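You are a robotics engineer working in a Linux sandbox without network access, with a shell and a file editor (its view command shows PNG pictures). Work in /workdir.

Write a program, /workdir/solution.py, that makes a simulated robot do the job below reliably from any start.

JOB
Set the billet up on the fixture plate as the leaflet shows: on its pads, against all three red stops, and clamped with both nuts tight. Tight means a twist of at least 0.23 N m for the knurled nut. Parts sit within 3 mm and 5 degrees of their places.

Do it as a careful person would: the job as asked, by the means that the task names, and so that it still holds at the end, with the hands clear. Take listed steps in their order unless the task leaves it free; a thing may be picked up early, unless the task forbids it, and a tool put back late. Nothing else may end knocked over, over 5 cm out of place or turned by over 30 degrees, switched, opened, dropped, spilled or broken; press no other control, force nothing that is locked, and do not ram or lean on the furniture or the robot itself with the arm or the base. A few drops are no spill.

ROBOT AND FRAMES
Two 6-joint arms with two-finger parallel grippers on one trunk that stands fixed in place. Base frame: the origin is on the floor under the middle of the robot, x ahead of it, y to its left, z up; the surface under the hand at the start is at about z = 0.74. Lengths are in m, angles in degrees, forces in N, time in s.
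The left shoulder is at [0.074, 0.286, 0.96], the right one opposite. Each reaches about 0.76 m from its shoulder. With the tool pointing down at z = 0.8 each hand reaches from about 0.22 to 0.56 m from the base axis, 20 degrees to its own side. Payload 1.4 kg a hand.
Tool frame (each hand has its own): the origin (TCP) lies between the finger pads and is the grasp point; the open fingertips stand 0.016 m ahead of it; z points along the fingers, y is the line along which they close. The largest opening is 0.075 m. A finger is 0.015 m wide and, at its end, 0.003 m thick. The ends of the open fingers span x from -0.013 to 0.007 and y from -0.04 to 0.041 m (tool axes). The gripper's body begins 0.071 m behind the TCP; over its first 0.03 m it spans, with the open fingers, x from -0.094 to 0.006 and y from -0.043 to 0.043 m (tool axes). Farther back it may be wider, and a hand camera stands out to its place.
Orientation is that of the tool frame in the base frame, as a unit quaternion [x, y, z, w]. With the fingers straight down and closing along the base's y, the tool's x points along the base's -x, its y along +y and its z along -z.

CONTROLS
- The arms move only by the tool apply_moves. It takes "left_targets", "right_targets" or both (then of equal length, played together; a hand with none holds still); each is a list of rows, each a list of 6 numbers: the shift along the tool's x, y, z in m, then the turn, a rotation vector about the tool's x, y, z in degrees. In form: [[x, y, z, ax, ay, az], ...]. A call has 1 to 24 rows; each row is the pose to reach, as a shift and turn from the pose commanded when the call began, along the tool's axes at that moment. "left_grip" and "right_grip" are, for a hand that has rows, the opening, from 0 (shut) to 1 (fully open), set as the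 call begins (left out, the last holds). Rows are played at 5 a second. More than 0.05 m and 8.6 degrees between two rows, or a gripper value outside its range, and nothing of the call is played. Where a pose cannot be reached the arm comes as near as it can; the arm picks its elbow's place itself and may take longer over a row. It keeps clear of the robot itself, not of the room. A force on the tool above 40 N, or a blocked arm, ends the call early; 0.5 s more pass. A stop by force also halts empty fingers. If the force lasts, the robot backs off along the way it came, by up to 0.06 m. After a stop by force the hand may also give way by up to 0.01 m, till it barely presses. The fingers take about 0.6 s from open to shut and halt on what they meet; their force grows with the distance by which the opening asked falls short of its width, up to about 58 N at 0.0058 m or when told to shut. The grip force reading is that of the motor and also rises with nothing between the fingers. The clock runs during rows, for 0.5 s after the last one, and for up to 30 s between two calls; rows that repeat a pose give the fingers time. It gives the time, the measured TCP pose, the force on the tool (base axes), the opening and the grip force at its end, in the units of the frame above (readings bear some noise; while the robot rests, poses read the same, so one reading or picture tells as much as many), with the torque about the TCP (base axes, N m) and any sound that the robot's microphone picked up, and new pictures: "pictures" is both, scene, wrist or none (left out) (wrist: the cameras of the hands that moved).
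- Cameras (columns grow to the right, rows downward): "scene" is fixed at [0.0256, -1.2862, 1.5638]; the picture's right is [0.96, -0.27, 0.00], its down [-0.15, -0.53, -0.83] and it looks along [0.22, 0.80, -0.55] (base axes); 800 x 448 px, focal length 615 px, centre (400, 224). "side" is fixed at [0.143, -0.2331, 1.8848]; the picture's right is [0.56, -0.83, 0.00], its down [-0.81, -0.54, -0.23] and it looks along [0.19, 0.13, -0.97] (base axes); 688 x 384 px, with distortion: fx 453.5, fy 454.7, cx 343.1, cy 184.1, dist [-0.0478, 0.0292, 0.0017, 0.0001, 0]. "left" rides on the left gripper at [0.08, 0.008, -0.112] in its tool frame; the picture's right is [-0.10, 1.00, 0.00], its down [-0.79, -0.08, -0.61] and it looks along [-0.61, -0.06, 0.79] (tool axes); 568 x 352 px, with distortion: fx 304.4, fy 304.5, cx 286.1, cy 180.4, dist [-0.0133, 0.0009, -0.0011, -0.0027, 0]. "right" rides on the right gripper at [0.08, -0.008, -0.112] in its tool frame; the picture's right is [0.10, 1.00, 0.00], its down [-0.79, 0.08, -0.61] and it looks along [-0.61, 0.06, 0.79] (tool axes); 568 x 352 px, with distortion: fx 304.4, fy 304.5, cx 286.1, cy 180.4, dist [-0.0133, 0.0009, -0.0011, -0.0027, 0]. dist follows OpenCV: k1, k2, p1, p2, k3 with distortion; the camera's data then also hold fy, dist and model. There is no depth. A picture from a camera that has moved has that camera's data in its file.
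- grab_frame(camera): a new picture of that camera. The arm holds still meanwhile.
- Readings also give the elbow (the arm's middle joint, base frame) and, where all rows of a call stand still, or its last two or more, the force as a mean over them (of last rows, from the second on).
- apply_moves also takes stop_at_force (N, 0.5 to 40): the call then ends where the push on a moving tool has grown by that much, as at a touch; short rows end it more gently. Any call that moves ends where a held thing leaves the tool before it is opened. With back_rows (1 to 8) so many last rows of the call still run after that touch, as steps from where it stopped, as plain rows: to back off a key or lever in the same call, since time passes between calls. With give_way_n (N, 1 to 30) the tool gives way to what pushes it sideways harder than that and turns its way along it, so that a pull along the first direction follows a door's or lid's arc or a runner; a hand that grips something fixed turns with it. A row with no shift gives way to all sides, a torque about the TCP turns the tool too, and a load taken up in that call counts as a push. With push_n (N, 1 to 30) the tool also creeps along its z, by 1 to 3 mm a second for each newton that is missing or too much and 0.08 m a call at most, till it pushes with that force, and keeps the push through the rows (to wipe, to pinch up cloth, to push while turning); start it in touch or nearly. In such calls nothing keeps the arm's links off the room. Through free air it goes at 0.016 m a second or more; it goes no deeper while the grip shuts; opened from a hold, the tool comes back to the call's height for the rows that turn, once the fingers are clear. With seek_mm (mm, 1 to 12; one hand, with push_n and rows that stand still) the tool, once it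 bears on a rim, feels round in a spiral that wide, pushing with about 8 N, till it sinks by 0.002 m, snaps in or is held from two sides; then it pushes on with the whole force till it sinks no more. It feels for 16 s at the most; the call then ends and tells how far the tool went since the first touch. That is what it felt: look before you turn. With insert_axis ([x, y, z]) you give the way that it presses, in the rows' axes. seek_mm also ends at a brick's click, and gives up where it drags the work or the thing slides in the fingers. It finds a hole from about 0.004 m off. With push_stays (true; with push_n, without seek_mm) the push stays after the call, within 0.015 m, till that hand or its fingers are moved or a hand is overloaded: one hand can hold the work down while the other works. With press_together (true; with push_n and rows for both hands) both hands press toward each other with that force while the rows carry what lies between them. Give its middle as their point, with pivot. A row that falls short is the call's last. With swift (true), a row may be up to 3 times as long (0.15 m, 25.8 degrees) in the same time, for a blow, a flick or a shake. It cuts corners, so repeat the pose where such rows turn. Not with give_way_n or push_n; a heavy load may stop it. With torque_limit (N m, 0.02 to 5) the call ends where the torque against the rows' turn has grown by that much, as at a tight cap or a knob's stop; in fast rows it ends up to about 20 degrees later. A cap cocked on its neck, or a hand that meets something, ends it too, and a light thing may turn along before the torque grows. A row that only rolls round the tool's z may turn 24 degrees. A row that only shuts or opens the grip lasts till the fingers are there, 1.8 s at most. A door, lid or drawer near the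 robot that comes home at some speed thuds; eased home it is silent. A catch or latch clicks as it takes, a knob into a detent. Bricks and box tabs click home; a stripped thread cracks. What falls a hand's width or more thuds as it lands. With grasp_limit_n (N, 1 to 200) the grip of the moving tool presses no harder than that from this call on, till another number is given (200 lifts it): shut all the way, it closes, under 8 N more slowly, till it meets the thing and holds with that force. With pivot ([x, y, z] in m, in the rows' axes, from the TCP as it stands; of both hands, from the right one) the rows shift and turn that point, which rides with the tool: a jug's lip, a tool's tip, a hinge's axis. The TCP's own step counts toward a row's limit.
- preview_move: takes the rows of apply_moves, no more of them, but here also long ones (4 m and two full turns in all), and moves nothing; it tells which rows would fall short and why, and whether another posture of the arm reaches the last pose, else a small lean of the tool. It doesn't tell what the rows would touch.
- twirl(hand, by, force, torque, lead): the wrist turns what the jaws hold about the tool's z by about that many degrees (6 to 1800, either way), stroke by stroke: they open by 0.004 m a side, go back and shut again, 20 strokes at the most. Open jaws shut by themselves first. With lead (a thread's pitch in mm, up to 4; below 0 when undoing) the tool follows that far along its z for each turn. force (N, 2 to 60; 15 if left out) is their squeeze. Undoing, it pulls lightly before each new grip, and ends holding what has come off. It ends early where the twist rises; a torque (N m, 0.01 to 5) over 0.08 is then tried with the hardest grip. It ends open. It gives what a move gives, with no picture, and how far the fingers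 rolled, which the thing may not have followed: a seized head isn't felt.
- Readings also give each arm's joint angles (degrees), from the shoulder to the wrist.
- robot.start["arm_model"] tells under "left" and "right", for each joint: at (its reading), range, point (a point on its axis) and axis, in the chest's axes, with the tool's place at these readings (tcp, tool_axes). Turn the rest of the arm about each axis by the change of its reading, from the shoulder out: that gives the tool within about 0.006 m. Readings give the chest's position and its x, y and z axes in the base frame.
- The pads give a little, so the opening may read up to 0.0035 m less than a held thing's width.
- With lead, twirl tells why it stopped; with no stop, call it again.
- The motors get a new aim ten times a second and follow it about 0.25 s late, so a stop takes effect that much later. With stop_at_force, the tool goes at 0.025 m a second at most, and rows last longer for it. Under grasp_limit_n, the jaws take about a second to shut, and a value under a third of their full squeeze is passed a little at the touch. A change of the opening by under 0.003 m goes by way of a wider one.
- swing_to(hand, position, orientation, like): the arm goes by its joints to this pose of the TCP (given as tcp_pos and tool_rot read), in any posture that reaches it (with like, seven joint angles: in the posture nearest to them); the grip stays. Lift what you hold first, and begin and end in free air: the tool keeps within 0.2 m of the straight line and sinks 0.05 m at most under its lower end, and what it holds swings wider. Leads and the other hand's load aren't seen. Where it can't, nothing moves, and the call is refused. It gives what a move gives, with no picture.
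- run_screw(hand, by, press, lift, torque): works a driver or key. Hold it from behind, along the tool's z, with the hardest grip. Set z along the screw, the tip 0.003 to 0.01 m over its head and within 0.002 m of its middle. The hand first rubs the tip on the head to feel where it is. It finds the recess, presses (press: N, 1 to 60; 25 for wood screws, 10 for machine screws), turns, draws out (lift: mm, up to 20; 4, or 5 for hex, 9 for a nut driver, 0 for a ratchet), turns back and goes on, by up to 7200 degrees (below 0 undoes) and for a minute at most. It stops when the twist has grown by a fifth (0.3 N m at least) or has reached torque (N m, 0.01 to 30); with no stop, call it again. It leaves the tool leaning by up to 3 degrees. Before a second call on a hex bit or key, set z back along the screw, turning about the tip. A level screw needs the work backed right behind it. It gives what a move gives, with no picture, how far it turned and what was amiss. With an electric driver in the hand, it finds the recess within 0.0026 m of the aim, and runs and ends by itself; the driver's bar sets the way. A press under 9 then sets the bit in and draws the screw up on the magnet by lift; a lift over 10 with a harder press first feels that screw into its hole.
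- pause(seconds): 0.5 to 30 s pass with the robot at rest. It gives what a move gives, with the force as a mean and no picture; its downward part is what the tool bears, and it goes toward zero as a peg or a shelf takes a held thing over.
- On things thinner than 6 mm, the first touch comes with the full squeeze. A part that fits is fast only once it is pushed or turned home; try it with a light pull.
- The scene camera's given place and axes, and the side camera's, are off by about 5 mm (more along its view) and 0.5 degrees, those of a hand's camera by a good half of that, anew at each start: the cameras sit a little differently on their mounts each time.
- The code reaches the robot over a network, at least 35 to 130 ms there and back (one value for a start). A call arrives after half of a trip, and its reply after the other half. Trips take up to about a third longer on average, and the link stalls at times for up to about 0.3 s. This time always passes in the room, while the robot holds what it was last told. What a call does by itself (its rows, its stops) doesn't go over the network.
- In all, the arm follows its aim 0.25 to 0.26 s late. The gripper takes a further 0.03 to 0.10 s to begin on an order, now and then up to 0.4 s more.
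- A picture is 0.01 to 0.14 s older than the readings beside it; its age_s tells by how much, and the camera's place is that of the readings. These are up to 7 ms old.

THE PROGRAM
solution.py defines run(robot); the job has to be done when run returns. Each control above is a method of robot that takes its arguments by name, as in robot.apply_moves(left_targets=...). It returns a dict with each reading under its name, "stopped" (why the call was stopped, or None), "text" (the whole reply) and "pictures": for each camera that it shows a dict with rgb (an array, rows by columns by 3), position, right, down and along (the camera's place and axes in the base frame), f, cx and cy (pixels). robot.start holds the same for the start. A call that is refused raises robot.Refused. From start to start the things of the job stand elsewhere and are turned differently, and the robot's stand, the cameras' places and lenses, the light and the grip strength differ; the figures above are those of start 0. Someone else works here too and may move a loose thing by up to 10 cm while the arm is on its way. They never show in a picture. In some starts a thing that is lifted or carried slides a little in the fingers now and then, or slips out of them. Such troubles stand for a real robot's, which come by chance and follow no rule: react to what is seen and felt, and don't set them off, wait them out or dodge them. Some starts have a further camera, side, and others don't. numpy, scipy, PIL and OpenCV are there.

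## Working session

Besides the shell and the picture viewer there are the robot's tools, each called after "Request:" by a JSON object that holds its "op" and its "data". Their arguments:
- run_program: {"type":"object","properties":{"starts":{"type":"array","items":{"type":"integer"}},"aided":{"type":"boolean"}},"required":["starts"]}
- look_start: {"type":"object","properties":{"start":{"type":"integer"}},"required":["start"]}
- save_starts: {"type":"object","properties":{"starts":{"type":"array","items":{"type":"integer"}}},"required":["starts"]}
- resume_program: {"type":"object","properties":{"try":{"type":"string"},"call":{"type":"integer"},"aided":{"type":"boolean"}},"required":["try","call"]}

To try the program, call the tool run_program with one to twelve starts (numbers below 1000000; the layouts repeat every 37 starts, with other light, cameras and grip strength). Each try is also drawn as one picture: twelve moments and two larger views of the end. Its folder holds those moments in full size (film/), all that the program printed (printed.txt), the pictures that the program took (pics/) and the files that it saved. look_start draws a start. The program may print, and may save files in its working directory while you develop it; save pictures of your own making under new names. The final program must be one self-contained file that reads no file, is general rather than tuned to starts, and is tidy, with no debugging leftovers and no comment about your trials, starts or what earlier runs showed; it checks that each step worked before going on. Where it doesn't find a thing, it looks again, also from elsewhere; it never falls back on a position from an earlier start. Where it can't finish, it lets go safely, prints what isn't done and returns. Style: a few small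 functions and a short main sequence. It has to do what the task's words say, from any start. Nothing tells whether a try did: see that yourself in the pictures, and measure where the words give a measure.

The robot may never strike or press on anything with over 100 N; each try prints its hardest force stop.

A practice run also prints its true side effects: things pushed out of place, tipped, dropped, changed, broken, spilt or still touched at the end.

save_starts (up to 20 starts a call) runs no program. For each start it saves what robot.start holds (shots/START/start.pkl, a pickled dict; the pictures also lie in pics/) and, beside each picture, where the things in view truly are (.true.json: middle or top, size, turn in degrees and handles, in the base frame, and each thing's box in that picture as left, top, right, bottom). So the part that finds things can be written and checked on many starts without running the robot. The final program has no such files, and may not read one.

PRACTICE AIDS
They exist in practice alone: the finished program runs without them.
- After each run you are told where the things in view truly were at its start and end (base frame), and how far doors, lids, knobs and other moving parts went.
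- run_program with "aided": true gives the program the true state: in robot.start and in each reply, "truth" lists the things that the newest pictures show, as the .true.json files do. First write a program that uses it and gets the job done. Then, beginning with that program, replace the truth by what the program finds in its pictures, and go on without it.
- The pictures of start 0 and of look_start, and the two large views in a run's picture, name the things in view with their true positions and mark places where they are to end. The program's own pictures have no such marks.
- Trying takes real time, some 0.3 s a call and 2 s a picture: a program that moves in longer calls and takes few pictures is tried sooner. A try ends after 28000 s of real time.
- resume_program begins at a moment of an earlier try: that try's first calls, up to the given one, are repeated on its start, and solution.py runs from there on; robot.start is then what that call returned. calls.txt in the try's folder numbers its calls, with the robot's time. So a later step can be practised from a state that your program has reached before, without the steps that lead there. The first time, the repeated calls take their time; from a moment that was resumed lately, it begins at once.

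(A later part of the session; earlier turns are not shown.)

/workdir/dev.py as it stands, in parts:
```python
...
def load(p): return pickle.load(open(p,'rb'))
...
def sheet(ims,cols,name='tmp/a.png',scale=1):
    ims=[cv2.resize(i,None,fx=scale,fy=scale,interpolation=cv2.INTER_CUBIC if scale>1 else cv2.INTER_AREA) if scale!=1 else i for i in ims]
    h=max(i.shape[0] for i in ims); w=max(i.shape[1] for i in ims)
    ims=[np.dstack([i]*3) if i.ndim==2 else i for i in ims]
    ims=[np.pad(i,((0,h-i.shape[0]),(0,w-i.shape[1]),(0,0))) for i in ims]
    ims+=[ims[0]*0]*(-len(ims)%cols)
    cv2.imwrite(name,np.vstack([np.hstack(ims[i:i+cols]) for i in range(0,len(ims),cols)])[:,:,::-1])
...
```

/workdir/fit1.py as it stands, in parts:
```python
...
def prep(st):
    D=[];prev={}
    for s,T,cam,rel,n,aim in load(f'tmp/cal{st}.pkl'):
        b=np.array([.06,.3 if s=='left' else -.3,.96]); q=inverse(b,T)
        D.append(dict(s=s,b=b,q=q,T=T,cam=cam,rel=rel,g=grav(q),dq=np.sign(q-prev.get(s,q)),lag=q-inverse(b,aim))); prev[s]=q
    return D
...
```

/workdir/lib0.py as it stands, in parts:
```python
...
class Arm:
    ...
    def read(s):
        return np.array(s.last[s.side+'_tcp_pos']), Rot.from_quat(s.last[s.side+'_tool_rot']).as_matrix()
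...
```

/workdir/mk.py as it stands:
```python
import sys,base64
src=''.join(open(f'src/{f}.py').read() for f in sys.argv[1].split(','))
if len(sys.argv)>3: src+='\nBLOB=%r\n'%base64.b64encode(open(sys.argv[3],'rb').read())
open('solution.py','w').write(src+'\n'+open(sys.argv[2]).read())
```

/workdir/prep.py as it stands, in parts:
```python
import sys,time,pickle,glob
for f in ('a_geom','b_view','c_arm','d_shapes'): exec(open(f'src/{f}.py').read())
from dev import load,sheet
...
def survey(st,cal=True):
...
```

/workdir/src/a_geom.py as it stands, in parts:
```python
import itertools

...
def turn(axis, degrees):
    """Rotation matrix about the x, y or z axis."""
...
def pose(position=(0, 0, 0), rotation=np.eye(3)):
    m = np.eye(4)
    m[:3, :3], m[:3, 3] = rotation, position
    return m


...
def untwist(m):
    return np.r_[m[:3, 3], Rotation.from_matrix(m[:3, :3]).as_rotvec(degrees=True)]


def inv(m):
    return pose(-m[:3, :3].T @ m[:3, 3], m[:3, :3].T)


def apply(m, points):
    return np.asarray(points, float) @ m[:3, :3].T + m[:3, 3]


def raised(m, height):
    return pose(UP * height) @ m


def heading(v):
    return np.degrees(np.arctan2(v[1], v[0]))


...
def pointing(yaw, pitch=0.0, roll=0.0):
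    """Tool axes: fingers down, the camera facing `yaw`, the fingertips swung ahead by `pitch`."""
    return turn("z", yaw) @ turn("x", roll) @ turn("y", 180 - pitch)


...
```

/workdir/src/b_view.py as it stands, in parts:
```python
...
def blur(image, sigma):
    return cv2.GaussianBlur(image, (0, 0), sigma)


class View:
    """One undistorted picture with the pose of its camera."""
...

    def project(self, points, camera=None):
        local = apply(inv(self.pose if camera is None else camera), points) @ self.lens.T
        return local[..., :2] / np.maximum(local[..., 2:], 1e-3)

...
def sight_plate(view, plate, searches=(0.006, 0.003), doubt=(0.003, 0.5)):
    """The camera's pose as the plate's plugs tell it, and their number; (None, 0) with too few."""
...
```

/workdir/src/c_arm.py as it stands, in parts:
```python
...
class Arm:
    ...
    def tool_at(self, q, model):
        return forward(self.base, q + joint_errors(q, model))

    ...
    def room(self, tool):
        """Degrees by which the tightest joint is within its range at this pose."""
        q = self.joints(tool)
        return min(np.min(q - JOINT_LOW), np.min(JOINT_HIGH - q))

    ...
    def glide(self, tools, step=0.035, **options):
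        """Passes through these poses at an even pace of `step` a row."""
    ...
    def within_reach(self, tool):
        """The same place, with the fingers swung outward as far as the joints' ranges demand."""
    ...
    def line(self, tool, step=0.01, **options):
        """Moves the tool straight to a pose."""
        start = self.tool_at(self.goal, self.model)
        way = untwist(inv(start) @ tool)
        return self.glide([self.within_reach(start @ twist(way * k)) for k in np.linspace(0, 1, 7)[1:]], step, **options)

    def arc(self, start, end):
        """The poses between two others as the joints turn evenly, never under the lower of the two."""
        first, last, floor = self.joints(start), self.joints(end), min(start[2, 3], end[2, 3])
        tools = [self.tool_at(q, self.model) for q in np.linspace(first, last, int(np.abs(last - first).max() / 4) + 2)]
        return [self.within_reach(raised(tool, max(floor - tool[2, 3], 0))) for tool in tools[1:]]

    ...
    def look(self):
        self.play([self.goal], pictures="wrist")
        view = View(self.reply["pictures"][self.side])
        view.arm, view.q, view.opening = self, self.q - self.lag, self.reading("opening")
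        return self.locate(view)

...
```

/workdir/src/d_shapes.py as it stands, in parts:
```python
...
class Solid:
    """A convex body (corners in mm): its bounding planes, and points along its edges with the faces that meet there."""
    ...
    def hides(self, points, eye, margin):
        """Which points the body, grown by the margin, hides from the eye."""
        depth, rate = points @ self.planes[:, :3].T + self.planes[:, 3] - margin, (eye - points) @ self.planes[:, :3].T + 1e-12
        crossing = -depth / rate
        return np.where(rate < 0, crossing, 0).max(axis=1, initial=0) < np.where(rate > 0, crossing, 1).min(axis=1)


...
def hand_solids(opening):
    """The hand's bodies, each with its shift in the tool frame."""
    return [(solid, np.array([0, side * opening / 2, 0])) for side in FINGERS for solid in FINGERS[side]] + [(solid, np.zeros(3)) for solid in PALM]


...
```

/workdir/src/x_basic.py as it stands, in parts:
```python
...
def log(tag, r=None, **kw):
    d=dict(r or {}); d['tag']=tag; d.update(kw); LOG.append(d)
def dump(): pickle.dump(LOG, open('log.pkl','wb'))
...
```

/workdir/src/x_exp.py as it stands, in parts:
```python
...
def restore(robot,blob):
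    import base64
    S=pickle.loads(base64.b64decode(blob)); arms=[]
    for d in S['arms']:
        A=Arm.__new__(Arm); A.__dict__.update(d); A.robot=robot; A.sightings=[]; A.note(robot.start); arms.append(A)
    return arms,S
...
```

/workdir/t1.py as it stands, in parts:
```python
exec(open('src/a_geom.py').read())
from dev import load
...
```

View /workdir/tmp/a.png

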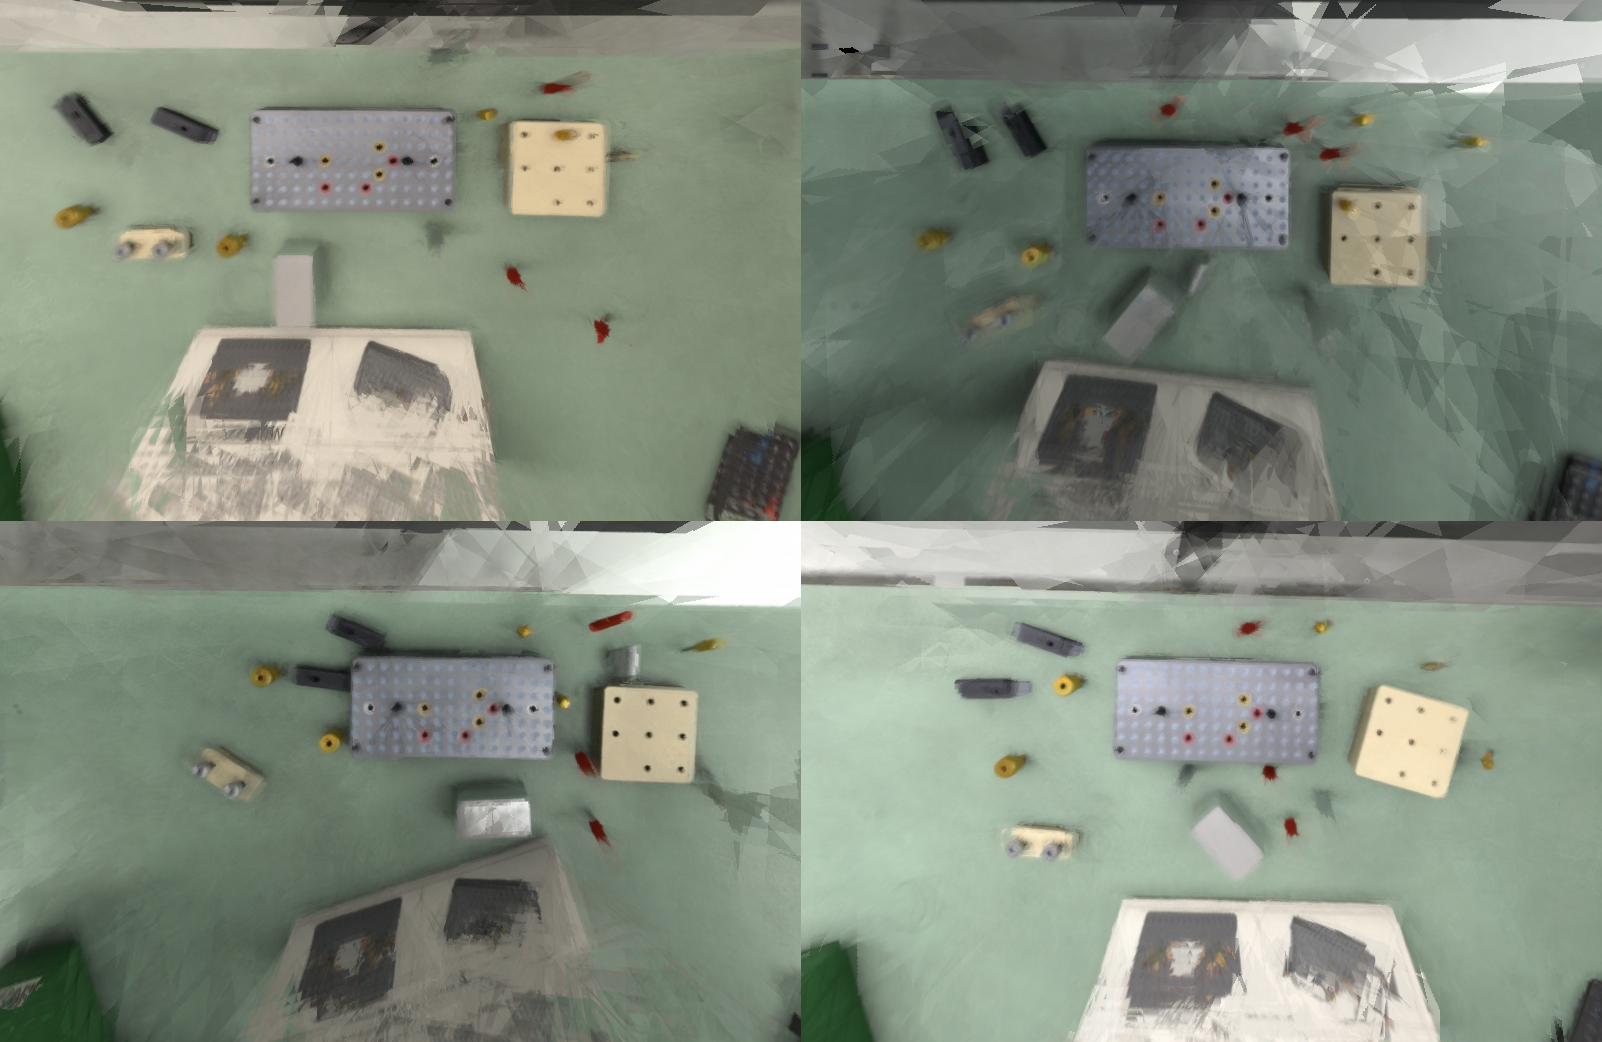

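View /workdir/tmp/b.png

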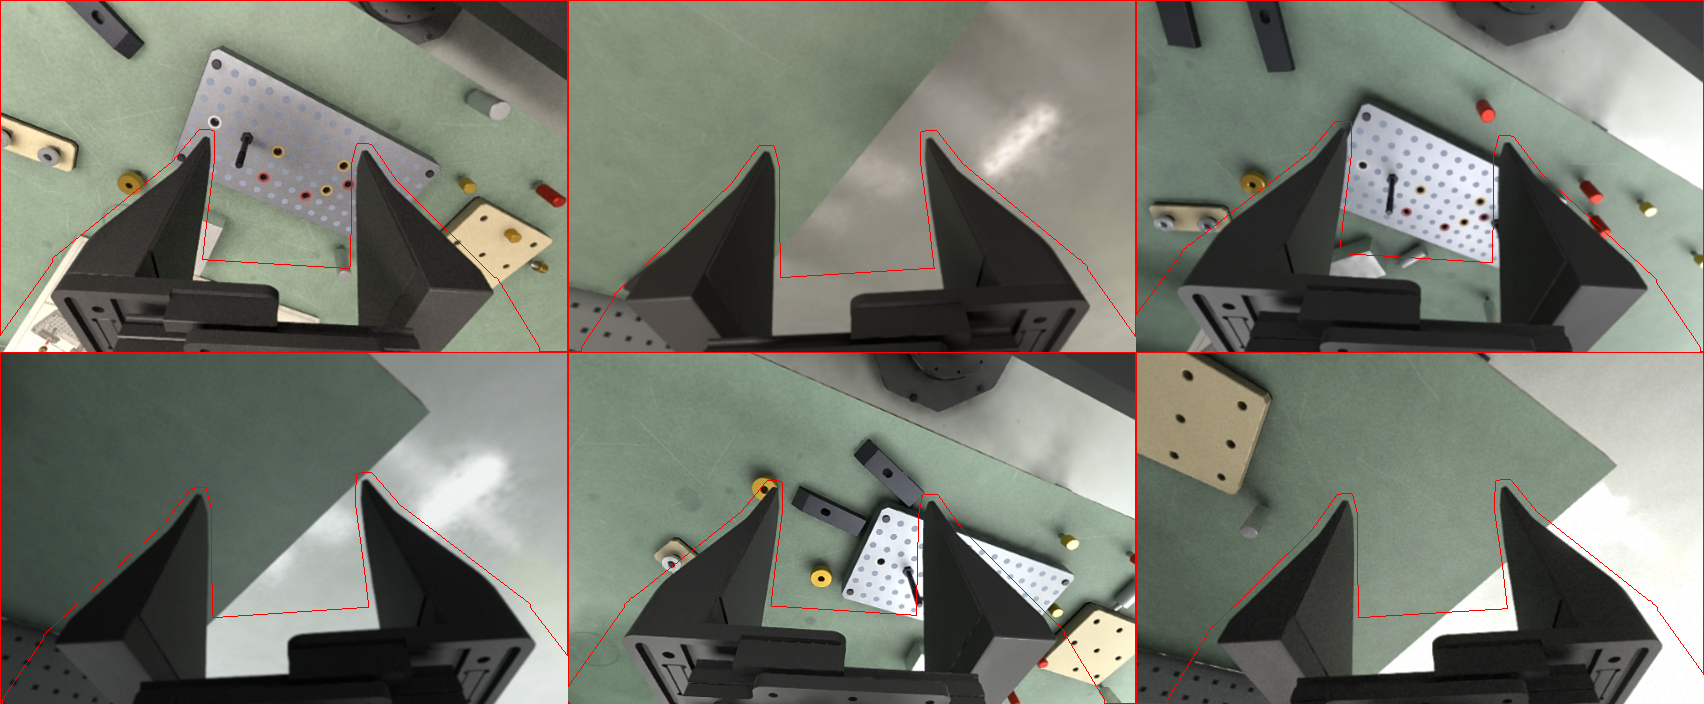

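```bash
cd /workdir && cat > tmp/m2.py <<'E'
from dev import *
C={}
for f in glob.glob('runs/008_*/log.pkl')+glob.glob('runs/015_start1[12]*/log.pkl'):
    for l in load(f):
        s=l.get('side',l['tag'])
        if s not in('left','right'): continue
        p=l['pictures'][s]
        for t in l['truth']:
            if 'box' not in t: continue
            a,b,c,d=t['box']; u,v=(a+c)//2,(b+d)//2; h=int(max(c-a,d-b)*.7)
            if u-h<0 or v-h<0 or u+h>568 or v+h>352 or (v>130 and 60<u<510): continue
            r=np.array(t['centre'])-p['position']; inc=np.degrees(np.arccos(-r[2]/np.linalg.norm(r)))
            C.setdefault(t['name'],[]).append((h*(1+inc/60),inc,cv2.resize(p['rgb'][v-h:v+h,u-h:u+h],(200,200),interpolation=cv2.INTER_CUBIC)))
ims=[]
for n in ('knurled nut','clamp washer','strap clamp','heel pillar','rest pad'):
    L=sorted(C[n],key=lambda c:-c[0])[:24:3]; ims+=[np.clip(255*(c[2]/255)**.7,0,255).astype(np.uint8) for c in L]
sheet(ims,8)
E
python - < tmp/m2.py 2>&1 | tail -3
```

```text
Traceback (most recent call last):
  File "<stdin>", line 16, in <module>
KeyError: 'knurled nut'
```

View /workdir/tmp/a.png

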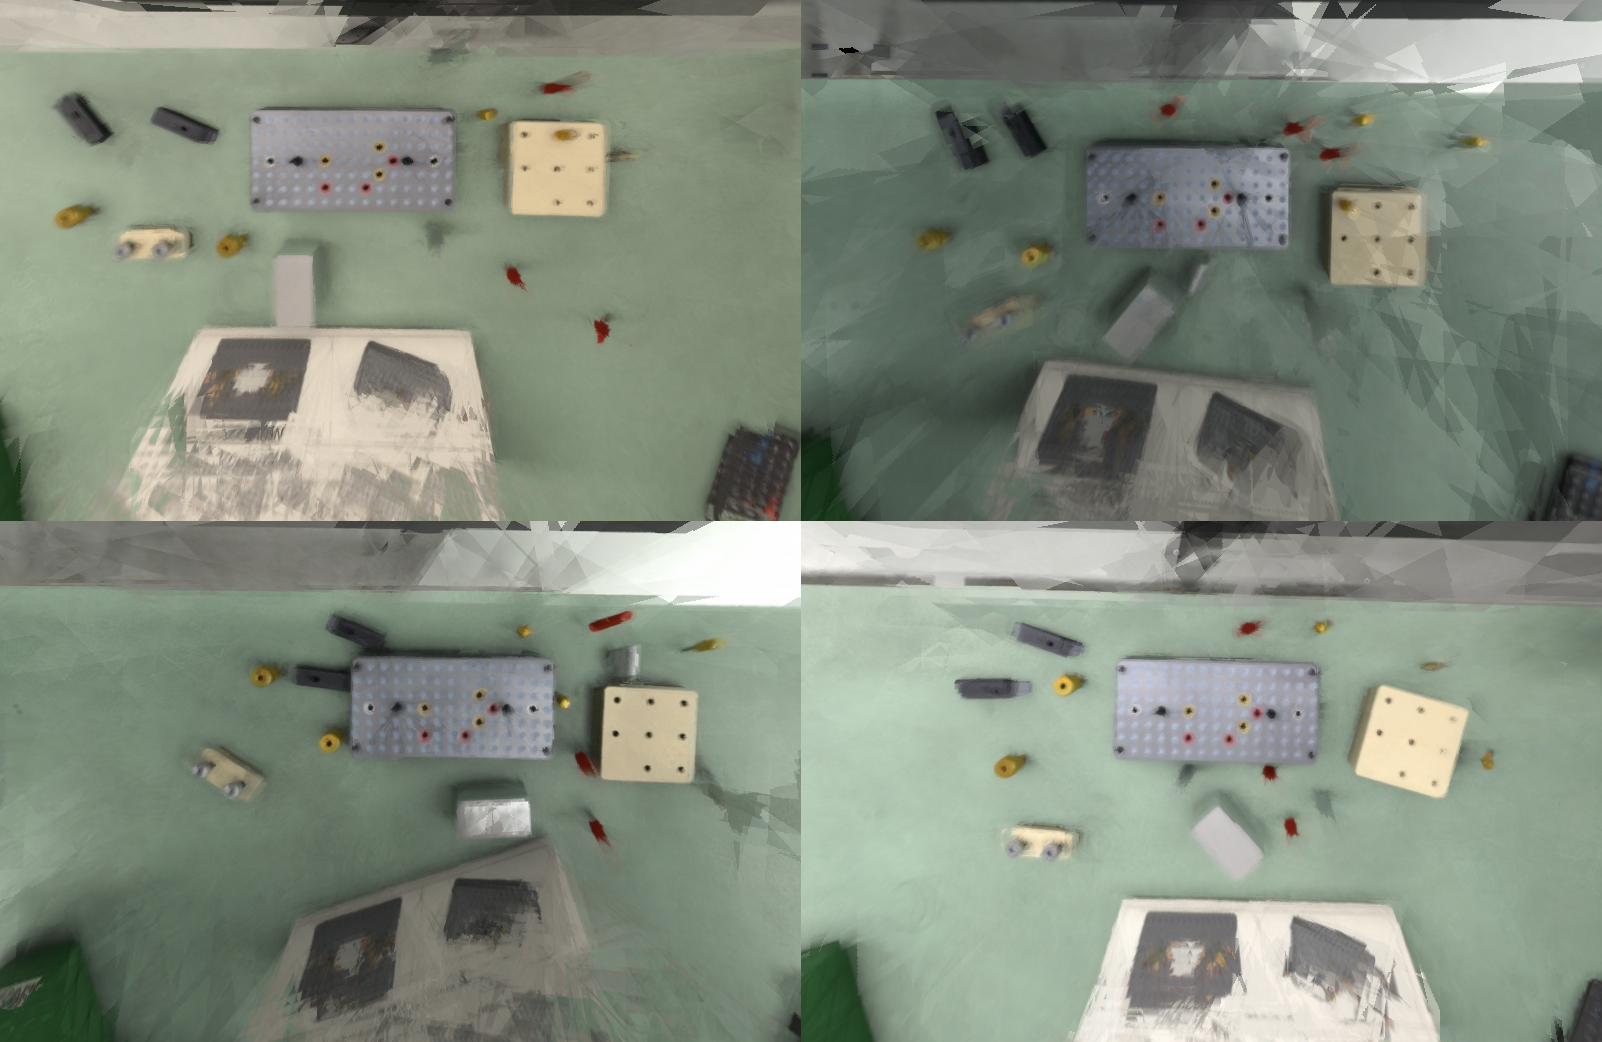

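```bash
cd /workdir && cat >> src/x_exp.py <<'E'
def go(A,T,**kw): return A.glide(A.arc(A.tool_at(A.goal,A.model),T),**kw)
E
cat > tmp/e6.py <<'E'
def run(robot):
    (A,L),S=restore(robot,BLOB); P=S['P']
    try:
        for name,p in (('nut',[.455,-.363,.75]),('washer',[.52,-.363,.76]),('strap',[.333,-.367,.746]),('stud',apply(P,[0,-.08,.05]))):
            p=np.array(p); az=heading(p-A.base)
            for yaw,pit,d in ((0,0,.05),(25,25,.06),(-10,45,.07),(10,52,.06)):
                R=pointing(az+yaw,pit); T=pose(p+[0,0,d]-turn('z',az+yaw)@[.03*np.sin(np.radians(pit)),0,0],R)
                if A.room(T)<0: print('skip',name,pit); continue
                go(A,A.within_reach(raised(T,.08))); A.line(T,.02); v=A.look(); log(name,A.reply,cam=v.pose,tool=A.tool,p=p); A.line(raised(T,.08),.02)
    finally: dump()
E
python mk.py a_geom,b_view,c_arm,x_basic,x_exp tmp/e6.py runs/010_start3/state.pkl
```

```text
(no output)
```

Request:
{"op": "resume_program", "data": {"try": "010_start3", "call": 46, "aided": true}}

```text
start 3: the program ran to its end; ended at 171 s after 56 calls; force stops 0; side effects: none; picture: runs/016_start3/film.png
truly, at the start (base frame, m): rest pad middle [0.232, 0.146, 0.753], turned 179.0 degrees; rest pad middle [0.254, 0.092, 0.753], turned -94.0 degrees; rest pad middle [0.353, 0.077, 0.753], turned -145.0 degrees; stop pin middle [0.376, 0.334, 0.762], turned -64.0 degrees; stop pin middle [0.242, -0.014, 0.762], turned 85.0 degrees; stop pin middle [0.259, -0.129, 0.762], turned 24.0 degrees; heel pillar middle [0.237, 0.233, 0.769], turned -144.0 degrees; heel pillar middle [0.562, -0.026, 0.769], turned -41.0 degrees; flat billet middle [0.553, -0.13, 0.755], turned 72.0 degrees; strap clamp middle [0.256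, -0.433, 0.746], turned -98.0 degrees; clamp washer middle [0.52, -0.363, 0.76], turned -63.0 degrees; strap clamp middle [0.333, -0.367, 0.746], turned 111.0 degrees; clamp washer middle [0.546, -0.413, 0.76], turned -63.0 degrees; knurled nut middle [0.292, -0.281, 0.75], turned -113.0 degrees; knurled nut middle [0.455, -0.363, 0.75], turned -98.0 degrees; locator rack middle [0.39, 0.19, 0.75], turned -90.0 degrees
truly, at the end (base frame, m): rest pad middle [0.232, 0.146, 0.753], turned 179.0 degrees; rest pad middle [0.254, 0.092, 0.753], turned -94.0 degrees; rest pad middle [0.353, 0.077, 0.753], turned -145.0 degrees; stop pin middle [0.376, 0.334, 0.762], turned -64.0 degrees; stop pin middle [0.242, -0.014, 0.762], turned 85.0 degrees; stop pin middle [0.259, -0.129, 0.762], turned 24.0 degrees; heel pillar middle [0.237, 0.233, 0.769], turned -144.0 degrees; heel pillar middle [0.562, -0.026, 0.769], turned -41.0 degrees; flat billet middle [0.553, -0.13, 0.755], turned 72.0 degrees; strap clamp middle [0.256, -0.433, 0.746], turned -98.0 degrees; clamp washer middle [0.52, -0.363, 0.76], turned -63.0 degrees; strap clamp middle [0.333, -0.367, 0.746], turned 111.0 degrees; clamp washer middle [0.546, -0.413, 0.76], turned -63.0 degrees; knurled nut middle [0.292, -0.281, 0.75], turned -113.0 degrees; knurled nut middle [0.455, -0.363, 0.75], turned -98.0 degrees; washer stand middle [0.533, -0.388, 0.751], turned -63.0 degrees
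skip strap 45
skip strap 52
```

```bash
cd /workdir && cat > tmp/m2.py <<'E'
from prep import *
ims=[]
for l in load('runs/016_start3/log.pkl'):
    v=View(l['pictures']['right']); v.pose=l['cam']; u,w=v.project(l['p']).astype(int); h={'nut':50,'washer':50,'strap':100,'stud':100}[l['tag']]
    im=np.pad(v.rgb,((200,200),(200,200),(0,0)))[w+200-h:w+200+h,u+200-h:u+200+h]
    ims.append((255*(cv2.resize(im,(300,300),interpolation=cv2.INTER_CUBIC)/255)**.6).astype(np.uint8))
sheet(ims,5)
E
python - < tmp/m2.py 2>&1 | tail -3
```

```text
(no output)
```

View /workdir/tmp/a.png

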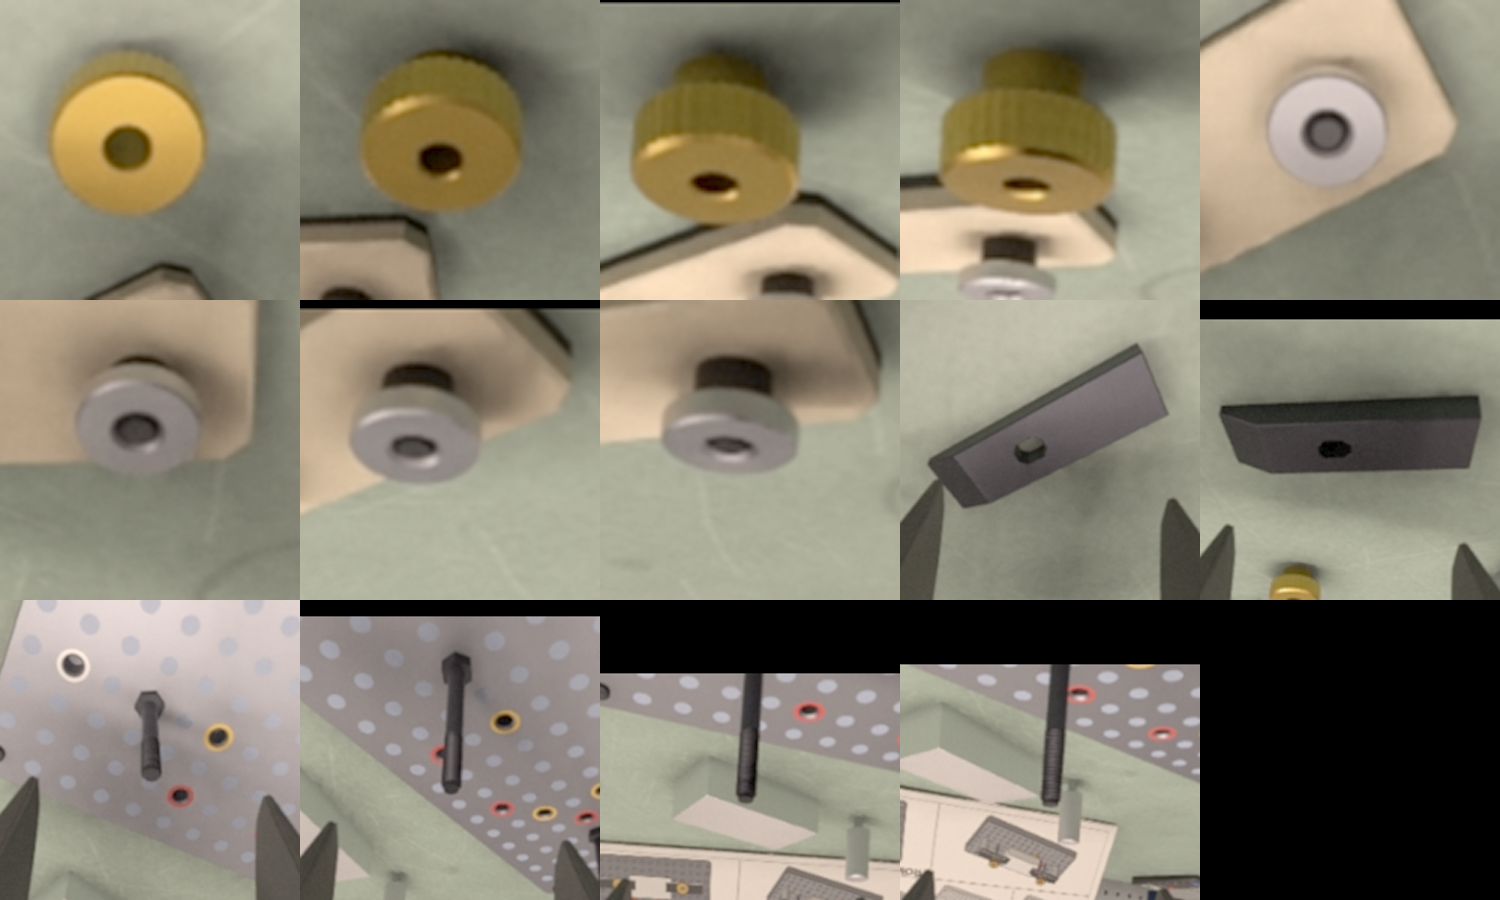

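```bash
cd /workdir && python - <<'E'
s=open('src/b_view.py').read()
s=s.replace('''    def project(self, points, camera=None):''','''    @functools.cached_property
    def slopes(self):
        """How light and colour change along the picture's columns and rows."""
        image = blur(np.dstack([self.light, 2.5 * self.green, 1.5 * self.warm]), 0.8)
        return [cv2.Sobel(image, -1, *axis, scale=1 / 8) for axis in ((1, 0), (0, 1))]

    def project(self, points, camera=None):''')
open('src/b_view.py','w').write(s)
s=open('src/a_geom.py').read().replace('import itertools','import functools\nimport itertools'); open('src/a_geom.py','w').write(s)
E
cat > src/e_fit.py <<'E'


# ---------------------------------------------------------------- fitting a shape to the edges in pictures

def outline(shape, place, view, blockers):
    """Points on the edges that the view shows of the shape, and each one's extent in the picture."""
    points, along, *normals = np.concatenate([solid.edges for solid in shape]).transpose(1, 0, 2)
    eye = apply(inv(place), view.pose[:3, 3])
    first, second = (np.sum(normal * (eye - points), axis=1) > 0 for normal in normals)
    keep = (first != second) | (first & (np.sum(normals[0] * normals[1], axis=1) < 0.96))
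    points, along = apply(place, points[keep]), along[keep] @ place[:3, :3].T
    pixels = view.project(points)
    keep = np.all((pixels > 6) & (pixels < np.array(view.light.shape[::-1]) - 6), axis=1)
    hand = [(solid, view.tool @ pose(shift), 0.0006) for solid, shift in hand_solids(view.opening)]
    for solid, where, margin in [(solid, place, -0.0003) for solid in shape] + [(*b, -0.0003) for b in blockers] + hand:
        keep &= ~solid.hides(apply(inv(where), points), apply(inv(where), view.pose[:3, 3]), margin)
    return points[keep], (view.project(points + along) - pixels)[keep]


def edge_evidence(view, points, extents):
    """For each set of points, the sum of how clearly an edge runs through them in the given directions."""
    pixels = view.project(points).astype(np.float32)
    dx, dy = (cv2.remap(slope, pixels, None, cv2.INTER_LINEAR) for slope in view.slopes)
    lengths = np.linalg.norm(extents, axis=1)
    tx, ty = (extents / lengths[:, None]).astype(np.float32).T[..., None]
    across, along = (np.sqrt(np.einsum("ijk,ijk->ij", v, v)) for v in (dx * ty - dy * tx, dx * tx + dy * ty))
    return np.log((across + 0.015) / (0.7 * along + 0.02)) @ lengths


def fit(shape, place, views, spans, axes=np.eye(3), blockers=(), samples=600):
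    """The pose that best fits the edges, within `spans` (m and degrees along `axes`), and how clear those edges are."""
    outlines = [(view, *outline(shape, place, view, blockers)) for view in views]
    outlines = [o for o in outlines if len(o[1]) >= 6]
    length = sum(np.linalg.norm(extents, axis=1).sum() for _, _, extents in outlines)
    if length < 20:
        return place, 0.0
    random, best = np.random.default_rng(0), np.zeros(6)
    for reach in (1, 0.3, 0.15, 0.08, 0.04, 0.02):
        trials = np.vstack([best, np.clip(best + reach * random.uniform(-1, 1, (samples if reach == 1 else 80, 6)), -1, 1)])
        shifts, turns = (trials * spans)[:, :3] @ axes.T, Rotation.from_rotvec((trials * spans)[:, 3:] @ axes.T, degrees=True).as_matrix()
        scores = sum(edge_evidence(view, (points - place[:3, 3]) @ turns.transpose(0, 2, 1) + (place[:3, 3] + shifts)[:, None], extents)
                     for view, points, extents in outlines) / length
        k = np.argmax(scores - 0.02 * np.sum(trials**2 * (np.array(spans) > 0), axis=1))
        best = trials[k]
    return pose(place[:3, 3] + shifts[k], turns[k] @ place[:3, :3]), scores[k]
E
sed -i "s/'c_arm','d_shapes')/'c_arm','d_shapes','e_fit')/" prep.py
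cat >> dev.py <<'E'
def overlay(v,pts,h=50,size=300,centre=None):
    uv=v.project(pts); u,w=(uv.mean(0) if centre is None else v.project(centre)).astype(int); u=int(np.clip(u,-100,660)); w=int(np.clip(w,-100,450))
    im=np.pad(v.rgb,((300,300),(300,300),(0,0)))[w+300-h:w+300+h,u+300-h:u+300+h]
    im=(255*(cv2.resize(im,(size,size),interpolation=cv2.INTER_CUBIC)/255)**.7).astype(np.uint8)
    for a,b in (uv-[u-h,w-h]+.5)*size/2/h-.5: cv2.circle(im,(round(a),round(b)),1,(0,255,255),-1)
    return im
E
cat > tmp/m3.py <<'E'
from prep import *
from dev import overlay
G={};ims=[]
S=load('runs/010_start3/state.pkl')
for l in load('runs/016_start3/log.pkl'):
    v=View(l['pictures']['right']); v.pose=l['cam']; v.tool=l['tool']; v.opening=.075; G.setdefault(l['tag'],[l['p'],[]])[1].append(v)
def strap(b,h,sx,sw,sl):
    return [Solid([(x,y,z) for y in(-13,13) for x,z in((-47,0),(47,0),(47,h),(47-b,12),(-47,12))]),Solid(rod(sw,12,12.1,sl).corners*1000+[sx,0,0])]
M={'nut':(lambda d,h,k,D:[rod(d,0,h),rod(D,h,20),rod(k,20,20.1)],[18,9,9,30],pose([.453,-.363,.74])),
   'washer':(lambda k,D:[rod(D,0,5),rod(k,5,5.1)],[9,24],pose([.518,-.363,.758])),
   'strap':(strap,[14,6,8,10,4],pose([.331,-.367,.74],turn('z',111))),
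   'stud':(lambda h,d,t:[Solid(np.vstack([rod(d,8,h-2).corners,rod(t,h-2,h).corners])*1000)],[88,8,5],S['P']@pose([0,-.08,0]))}
for n,(mk,x,T) in M.items():
    V=G[n][1]; x=np.array(x,float)
    if n=='stud':
        for v in V:
            c,k=sight_plate(v,S['P']); print(k)
            if k: v.pose=c
    sp=np.array([.006,.006,.0,0,0,4*(n=='strap')]) if n!='stud' else np.zeros(6)
    if n=='strap':
        a=[max([fit(mk(*x),T@pose((0,0,0),turn('z',r)),V,sp)],key=lambda f:f[1]) for r in(0,180)]; print([b[1] for b in a]); T=max(a,key=lambda f:f[1])[0]
    Ts=[fit(mk(*x),T,[v],sp)[0] for v in V]; print(n,[np.round(t[:3,3]*1000,1).tolist() for t in Ts])
    def sc(x): return np.mean([fit(mk(*x),t,[v],sp/6,samples=40)[1] for t,v in zip(Ts,V)])
    best=sc(x)
    for step in(2,1,.5):
        for i in range(len(x)):
            for s in(-step,step):
                while True:
                    y=x.copy(); y[i]+=s
                    if y[i]<=0: break
                    c=sc(y)
                    if c<=best: break
                    x,best=y,c
    print(n,x,best)
    for t,v in zip(Ts,V):
        t=fit(mk(*x),t,[v],sp/4)[0]; ims.append(overlay(v,outline(mk(*x),t,v,())[0],50 if n in('nut','washer') else 100))
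sheet(ims,5)
E
time python - < tmp/m3.py 2>&1 | tail -20
```

```text
nut [[448.3, -367.5, 740.0], [447.4, -368.1, 740.0], [447.0, -367.4, 740.0], [448.0, -367.3, 740.0]]
nut [16.  10.5  8.5 29.5] 1.8890184134715402
washer [[514.1, -367.7, 758.0], [513.3, -368.8, 758.0], [512.8, -368.3, 758.0], [512.0, -367.7, 758.0]]
washer [ 9.5 22.5] 1.5613589216325174
[np.float64(1.2160440414884832), np.float64(1.575615806516525)]
strap [[326.7, -369.3, 740.0], [326.1, -370.1, 740.0]]
strap [14.5  4.5  5.   9.   3.5] 1.822243959383255
76
65
30
45
stud [[366.6, -182.6, 765.0], [366.6, -182.6, 765.0], [366.6, -182.6, 765.0], [366.6, -182.6, 765.0]]
stud [68.   6.5  7. ] 1.8514174712574396
real	0m10.461s
user	0m10.515s
sys	0m0.160s
```

View /workdir/tmp/a.png

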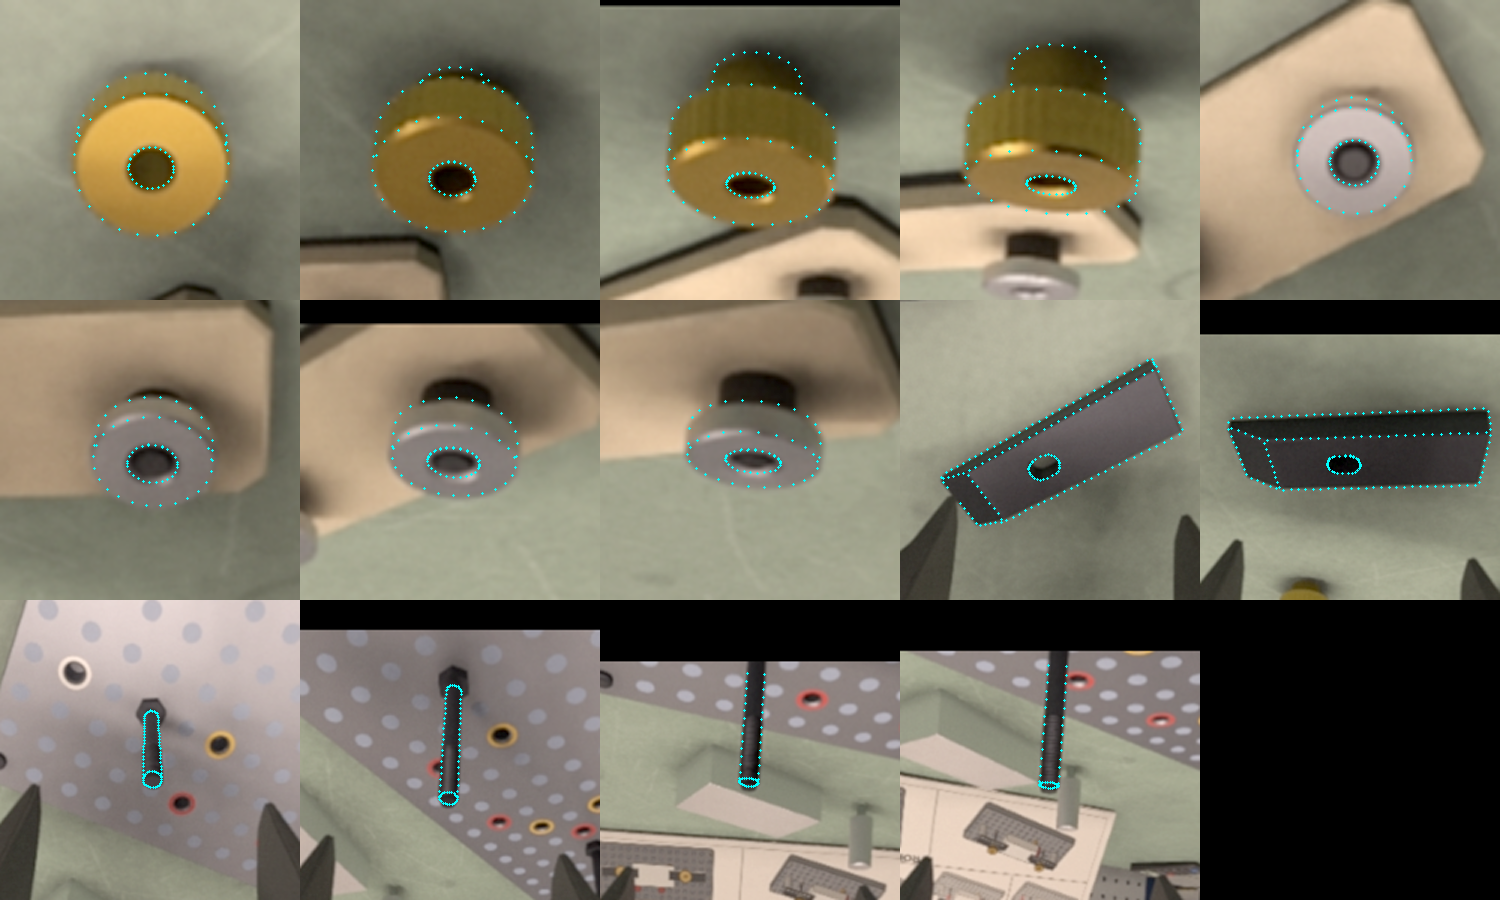

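```bash
cd /workdir
python - <<'E'
s=open('src/b_view.py').read()
s=s.replace('''        image = blur(np.dstack([self.light, 2.5 * self.green, 1.5 * self.warm]), 0.8)
        return [cv2.Sobel(image, -1, *axis, scale=1 / 8) for axis in ((1, 0), (0, 1))]''','''        image = blur(self.rgb.astype(np.float32) + 12, 0.8)
        around = blur(image, 2.5)
        mixes = np.float32([[1 / 3, 1 / 3, 1 / 3], [-1.25, 2.5, -1.25], [1.5, 0, -1.5]])
        return [cv2.Sobel(image, -1, *axis, scale=1 / 8) / around @ mixes.T for axis in ((1, 0), (0, 1))]''')
open('src/b_view.py','w').write(s)
E
python - < tmp/m3.py 2>&1 | grep -v "^[0-9]" | cut -c1-150
python - <<'E'
import json,glob
for i in (0,3,9,14,23,35):
    for t in json.load(open(f'shots/{i}/pics/000_scene.true.json'))['things']:
        if t['name'] not in('rest pad','stop pin','heel pillar','flat billet','strap clamp','clamp washer','knurled nut') and i in(0,14) or t['tilt']>3: print(i,t)
E
cat > tmp/e7.py <<'E'
def run(robot):
    (R,A),S=restore(robot,BLOB)
    go(A,pose([.33,.1,.95],pointing(0,0)))
    def ok(T):
        r=robot.preview_move(left_targets=[untwist(inv(A.aim)@pose([.33,T[1,3],T[2,3]],T[:3,:3])).tolist(),untwist(inv(A.aim)@T).tolist()]); return 'would fall' not in r['text'],r['text']
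    for y,z,yaw,pit in ((0,.76,0,0),(0,.73,0,0),(0,.8,0,0),(.15,.76,0,0),(.15,.76,-60,0),(.15,.76,0,-20),(0,.76,-90,0),(0,.76,-135,0),(.3,.76,0,0),(.45,.76,0,0),(.55,.76,0,0),(0,.76,-45,25),(0,.76,-80,40)):
        lo,hi=.08,.33
        for i in range(7):
            m=(lo+hi)/2; g,t=ok(pose([m,y,z],pointing(yaw,pit)))
            if g: hi=m
            else: lo=m; why=t
        T=pose([hi,y,z],pointing(yaw,pit)); print(y,z,yaw,pit,round(hi,3),apply(T,[.08,.008,-.112]).round(3),why[35:90])
E
python mk.py a_geom,b_view,c_arm,x_basic,x_exp tmp/e7.py runs/010_start3/state.pkl
```

```text
nut [[448.3, -367.5, 740.0], [447.4, -368.1, 740.0], [447.0, -367.4, 740.0], [448.0, -367.4, 740.0]]
nut [15.5 10.   8.5 29.5] 1.8413019421874197
washer [[514.2, -367.7, 758.0], [513.3, -368.8, 758.0], [512.8, -368.3, 758.0], [512.0, -367.7, 758.0]]
washer [ 9.5 22.5] 1.5286226162817018
[np.float64(1.184729183751435), np.float64(1.536120028802644)]
strap [[326.8, -369.4, 740.0], [326.0, -370.2, 740.0]]
strap [14.5  4.5  5.   9.   3.5] 1.7852701649917924
stud [[366.6, -182.6, 765.0], [366.6, -182.6, 765.0], [366.6, -182.6, 765.0], [366.6, -182.6, 765.0]]
stud [70.   6.5  7. ] 1.7659299739742507
0 {'name': 'rest pad', 'centre': [0.367, 0.264, 0.748], 'size': [0.016, 0.016, 0.027], 'yaw': -175.0, 'tilt': 90, 'foot_top_z': [0.737, 0.759], 'box': [368, 155, 375, 162]}
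0 {'name': 'locator rack', 'centre': [0.383, 0.156, 0.75], 'size': [0.14, 0.14, 0.02], 'yaw': -91.0, 'tilt': 0, 'foot_top_z': [0.74, 0.76], 'box': [357, 160, 411, 194]}
9 {'name': 'rest pad', 'centre': [0.344, 0.285, 0.753], 'size': [0.016, 0.016, 0.027], 'yaw': -128.0, 'tilt': 180, 'foot_top_z': [0.74, 0.767], 'box': [536, 238, 545, 252]}
14 {'name': 'rest pad', 'centre': [0.319, 0.212, 0.759], 'size': [0.016, 0.016, 0.027], 'yaw': -134.0, 'tilt': 10, 'foot_top_z': [0.745, 0.774], 'box': [502, 343, 515, 360]}
14 {'name': 'locator rack', 'centre': [0.39, 0.14, 0.75], 'size': [0.14, 0.14, 0.02], 'yaw': -90.0, 'tilt': 0, 'foot_top_z': [0.74, 0.76], 'box': [379, 312, 504, 415]}
35 {'name': 'heel pillar', 'centre': [0.353, 0.27, 0.75], 'size': [0.02, 0.02, 0.057], 'yaw': -93.0, 'tilt': 90, 'foot_top_z': [0.738, 0.761], 'box': [489, 211, 500, 234]}
```

Request:
{"op": "resume_program", "data": {"try": "010_start3", "call": 46, "aided": true}}

```text
start 3: the program ran to its end; ended at 101 s after 92 calls; force stops 0; side effects: none; picture: runs/017_start3/film.png
truly, at the start (base frame, m): rest pad middle [0.232, 0.146, 0.753], turned 179.0 degrees; rest pad middle [0.254, 0.092, 0.753], turned -94.0 degrees; rest pad middle [0.353, 0.077, 0.753], turned -145.0 degrees; stop pin middle [0.376, 0.334, 0.762], turned -64.0 degrees; stop pin middle [0.242, -0.014, 0.762], turned 85.0 degrees; stop pin middle [0.259, -0.129, 0.762], turned 24.0 degrees; heel pillar middle [0.237, 0.233, 0.769], turned -144.0 degrees; heel pillar middle [0.562, -0.026, 0.769], turned -41.0 degrees; flat billet middle [0.553, -0.13, 0.755], turned 72.0 degrees; strap clamp middle [0.256, -0.433, 0.746], turned -98.0 degrees; clamp washer middle [0.52, -0.363, 0.76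], turned -63.0 degrees; strap clamp middle [0.333, -0.367, 0.746], turned 111.0 degrees; clamp washer middle [0.546, -0.413, 0.76], turned -63.0 degrees; knurled nut middle [0.292, -0.281, 0.75], turned -113.0 degrees; knurled nut middle [0.455, -0.363, 0.75], turned -98.0 degrees; locator rack middle [0.39, 0.19, 0.75], turned -90.0 degrees
truly, at the end (base frame, m): rest pad middle [0.232, 0.146, 0.753], turned 179.0 degrees; rest pad middle [0.254, 0.092, 0.753], turned -94.0 degrees; rest pad middle [0.353, 0.077, 0.753], turned -145.0 degrees; stop pin middle [0.376, 0.334, 0.762], turned -64.0 degrees; stop pin middle [0.242, -0.014, 0.762], turned 85.0 degrees; stop pin middle [0.259, -0.129, 0.762], turned 24.0 degrees; heel pillar middle [0.237, 0.233, 0.769], turned -144.0 degrees; heel pillar middle [0.562, -0.026, 0.769], turned -41.0 degrees; flat billet middle [0.553, -0.13, 0.755], turned 72.0 degrees; strap clamp middle [0.256, -0.433, 0.746], turned -98.0 degrees; clamp washer middle [0.52, -0.363, 0.76], turned -63.0 degrees; strap clamp middle [0.333, -0.367, 0.746], turned 111.0 degrees; clamp washer middle [0.546, -0.413, 0.76], turned -63.0 degrees; knurled nut middle [0.292, -0.281, 0.75], turned -113.0 degrees; knurled nut middle [0.455, -0.363, 0.75], turned -98.0 degrees; locator rack middle [0.39, 0.19, 0.75], turned -90.0 degrees
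0 0.76 0 0 0.17 [0.09  0.008 0.872] row 2: the arm would meet the robot's body; short by 0.
0 0.73 0 0 0.264 [0.184 0.008 0.842] row 2: the arm would meet the robot's body; short by 0.
0 0.8 0 0 0.17 [0.09  0.008 0.912] row 2: the arm would meet the robot's body; short by 0.
0.15 0.76 0 0 0.17 [0.09  0.158 0.872] row 2: the arm would meet the robot's body; short by 0.
0.15 0.76 -60 0 0.221 [0.188 0.223 0.872] row 2: the arm would meet the robot's body; short by 0.
0.15 0.76 0 -20 0.156 [0.119 0.158 0.893] row 2: the arm would meet the robot's body; short by 0.
0 0.76 -90 0 0.226 [0.234 0.08  0.872] row 2: the arm would meet the robot's body; short by 0.
0 0.76 -135 0 0.271 [0.334 0.051 0.872] row 2: the arm would meet the robot's body; short by 0.
0.3 0.76 0 0 0.203 [0.123 0.308 0.872] row 2: the arm would meet the robot's body; short by 0.
0.45 0.76 0 0 0.168 [0.088 0.458 0.872] row 2: the arm would meet the robot's body; short by 0.
0.55 0.76 0 0 0.082 [0.002 0.558 0.872] row 2: the arm would meet the robot's body; short by 0.
0 0.76 -45 25 0.264 [0.185 0.09  0.828] row 2: the arm would meet the robot's body; short by 0.
0 0.76 -80 40 0.232 [0.217 0.133 0.794] row 2: the arm would meet the robot's body; short by 0.
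```

```bash
cd /workdir
python - <<'E'
import json,glob,collections
N=collections.Counter(); ex={}
for f in glob.glob('shots/*/pics/*.true.json'):
    for t in json.load(open(f))['things']:
        N[t['name']]+=1; ex[t['name']]=t
print(N)
for n in ex:
    if n not in('rest pad','stop pin','heel pillar','flat billet','strap clamp','clamp washer','knurled nut','locator rack'): print(ex[n])
for i in (0,17,35,9):
    for f in glob.glob(f'shots/{i}/pics/*.true.json'):
        print(i,[(t['centre'],t['size'],t['yaw'],t['tilt']) for t in json.load(open(f))['things'] if 'leaf' in t['name'] or 'sheet' in t['name']])
E
```

```text
Counter({'rest pad': 444, 'stop pin': 444, 'heel pillar': 296, 'strap clamp': 296, 'clamp washer': 296, 'knurled nut': 296, 'flat billet': 148, 'locator rack': 140, 'washer stand': 4})
{'name': 'washer stand', 'centre': [0.393, -0.34, 0.751], 'size': [0.1, 0.044, 0.023], 'yaw': -91.0, 'tilt': 0, 'foot_top_z': [0.74, 0.763]}
0 []
0 []
0 []
0 []
17 []
17 []
17 []
17 []
35 []
35 []
35 []
35 []
9 []
9 []
9 []
9 []
```

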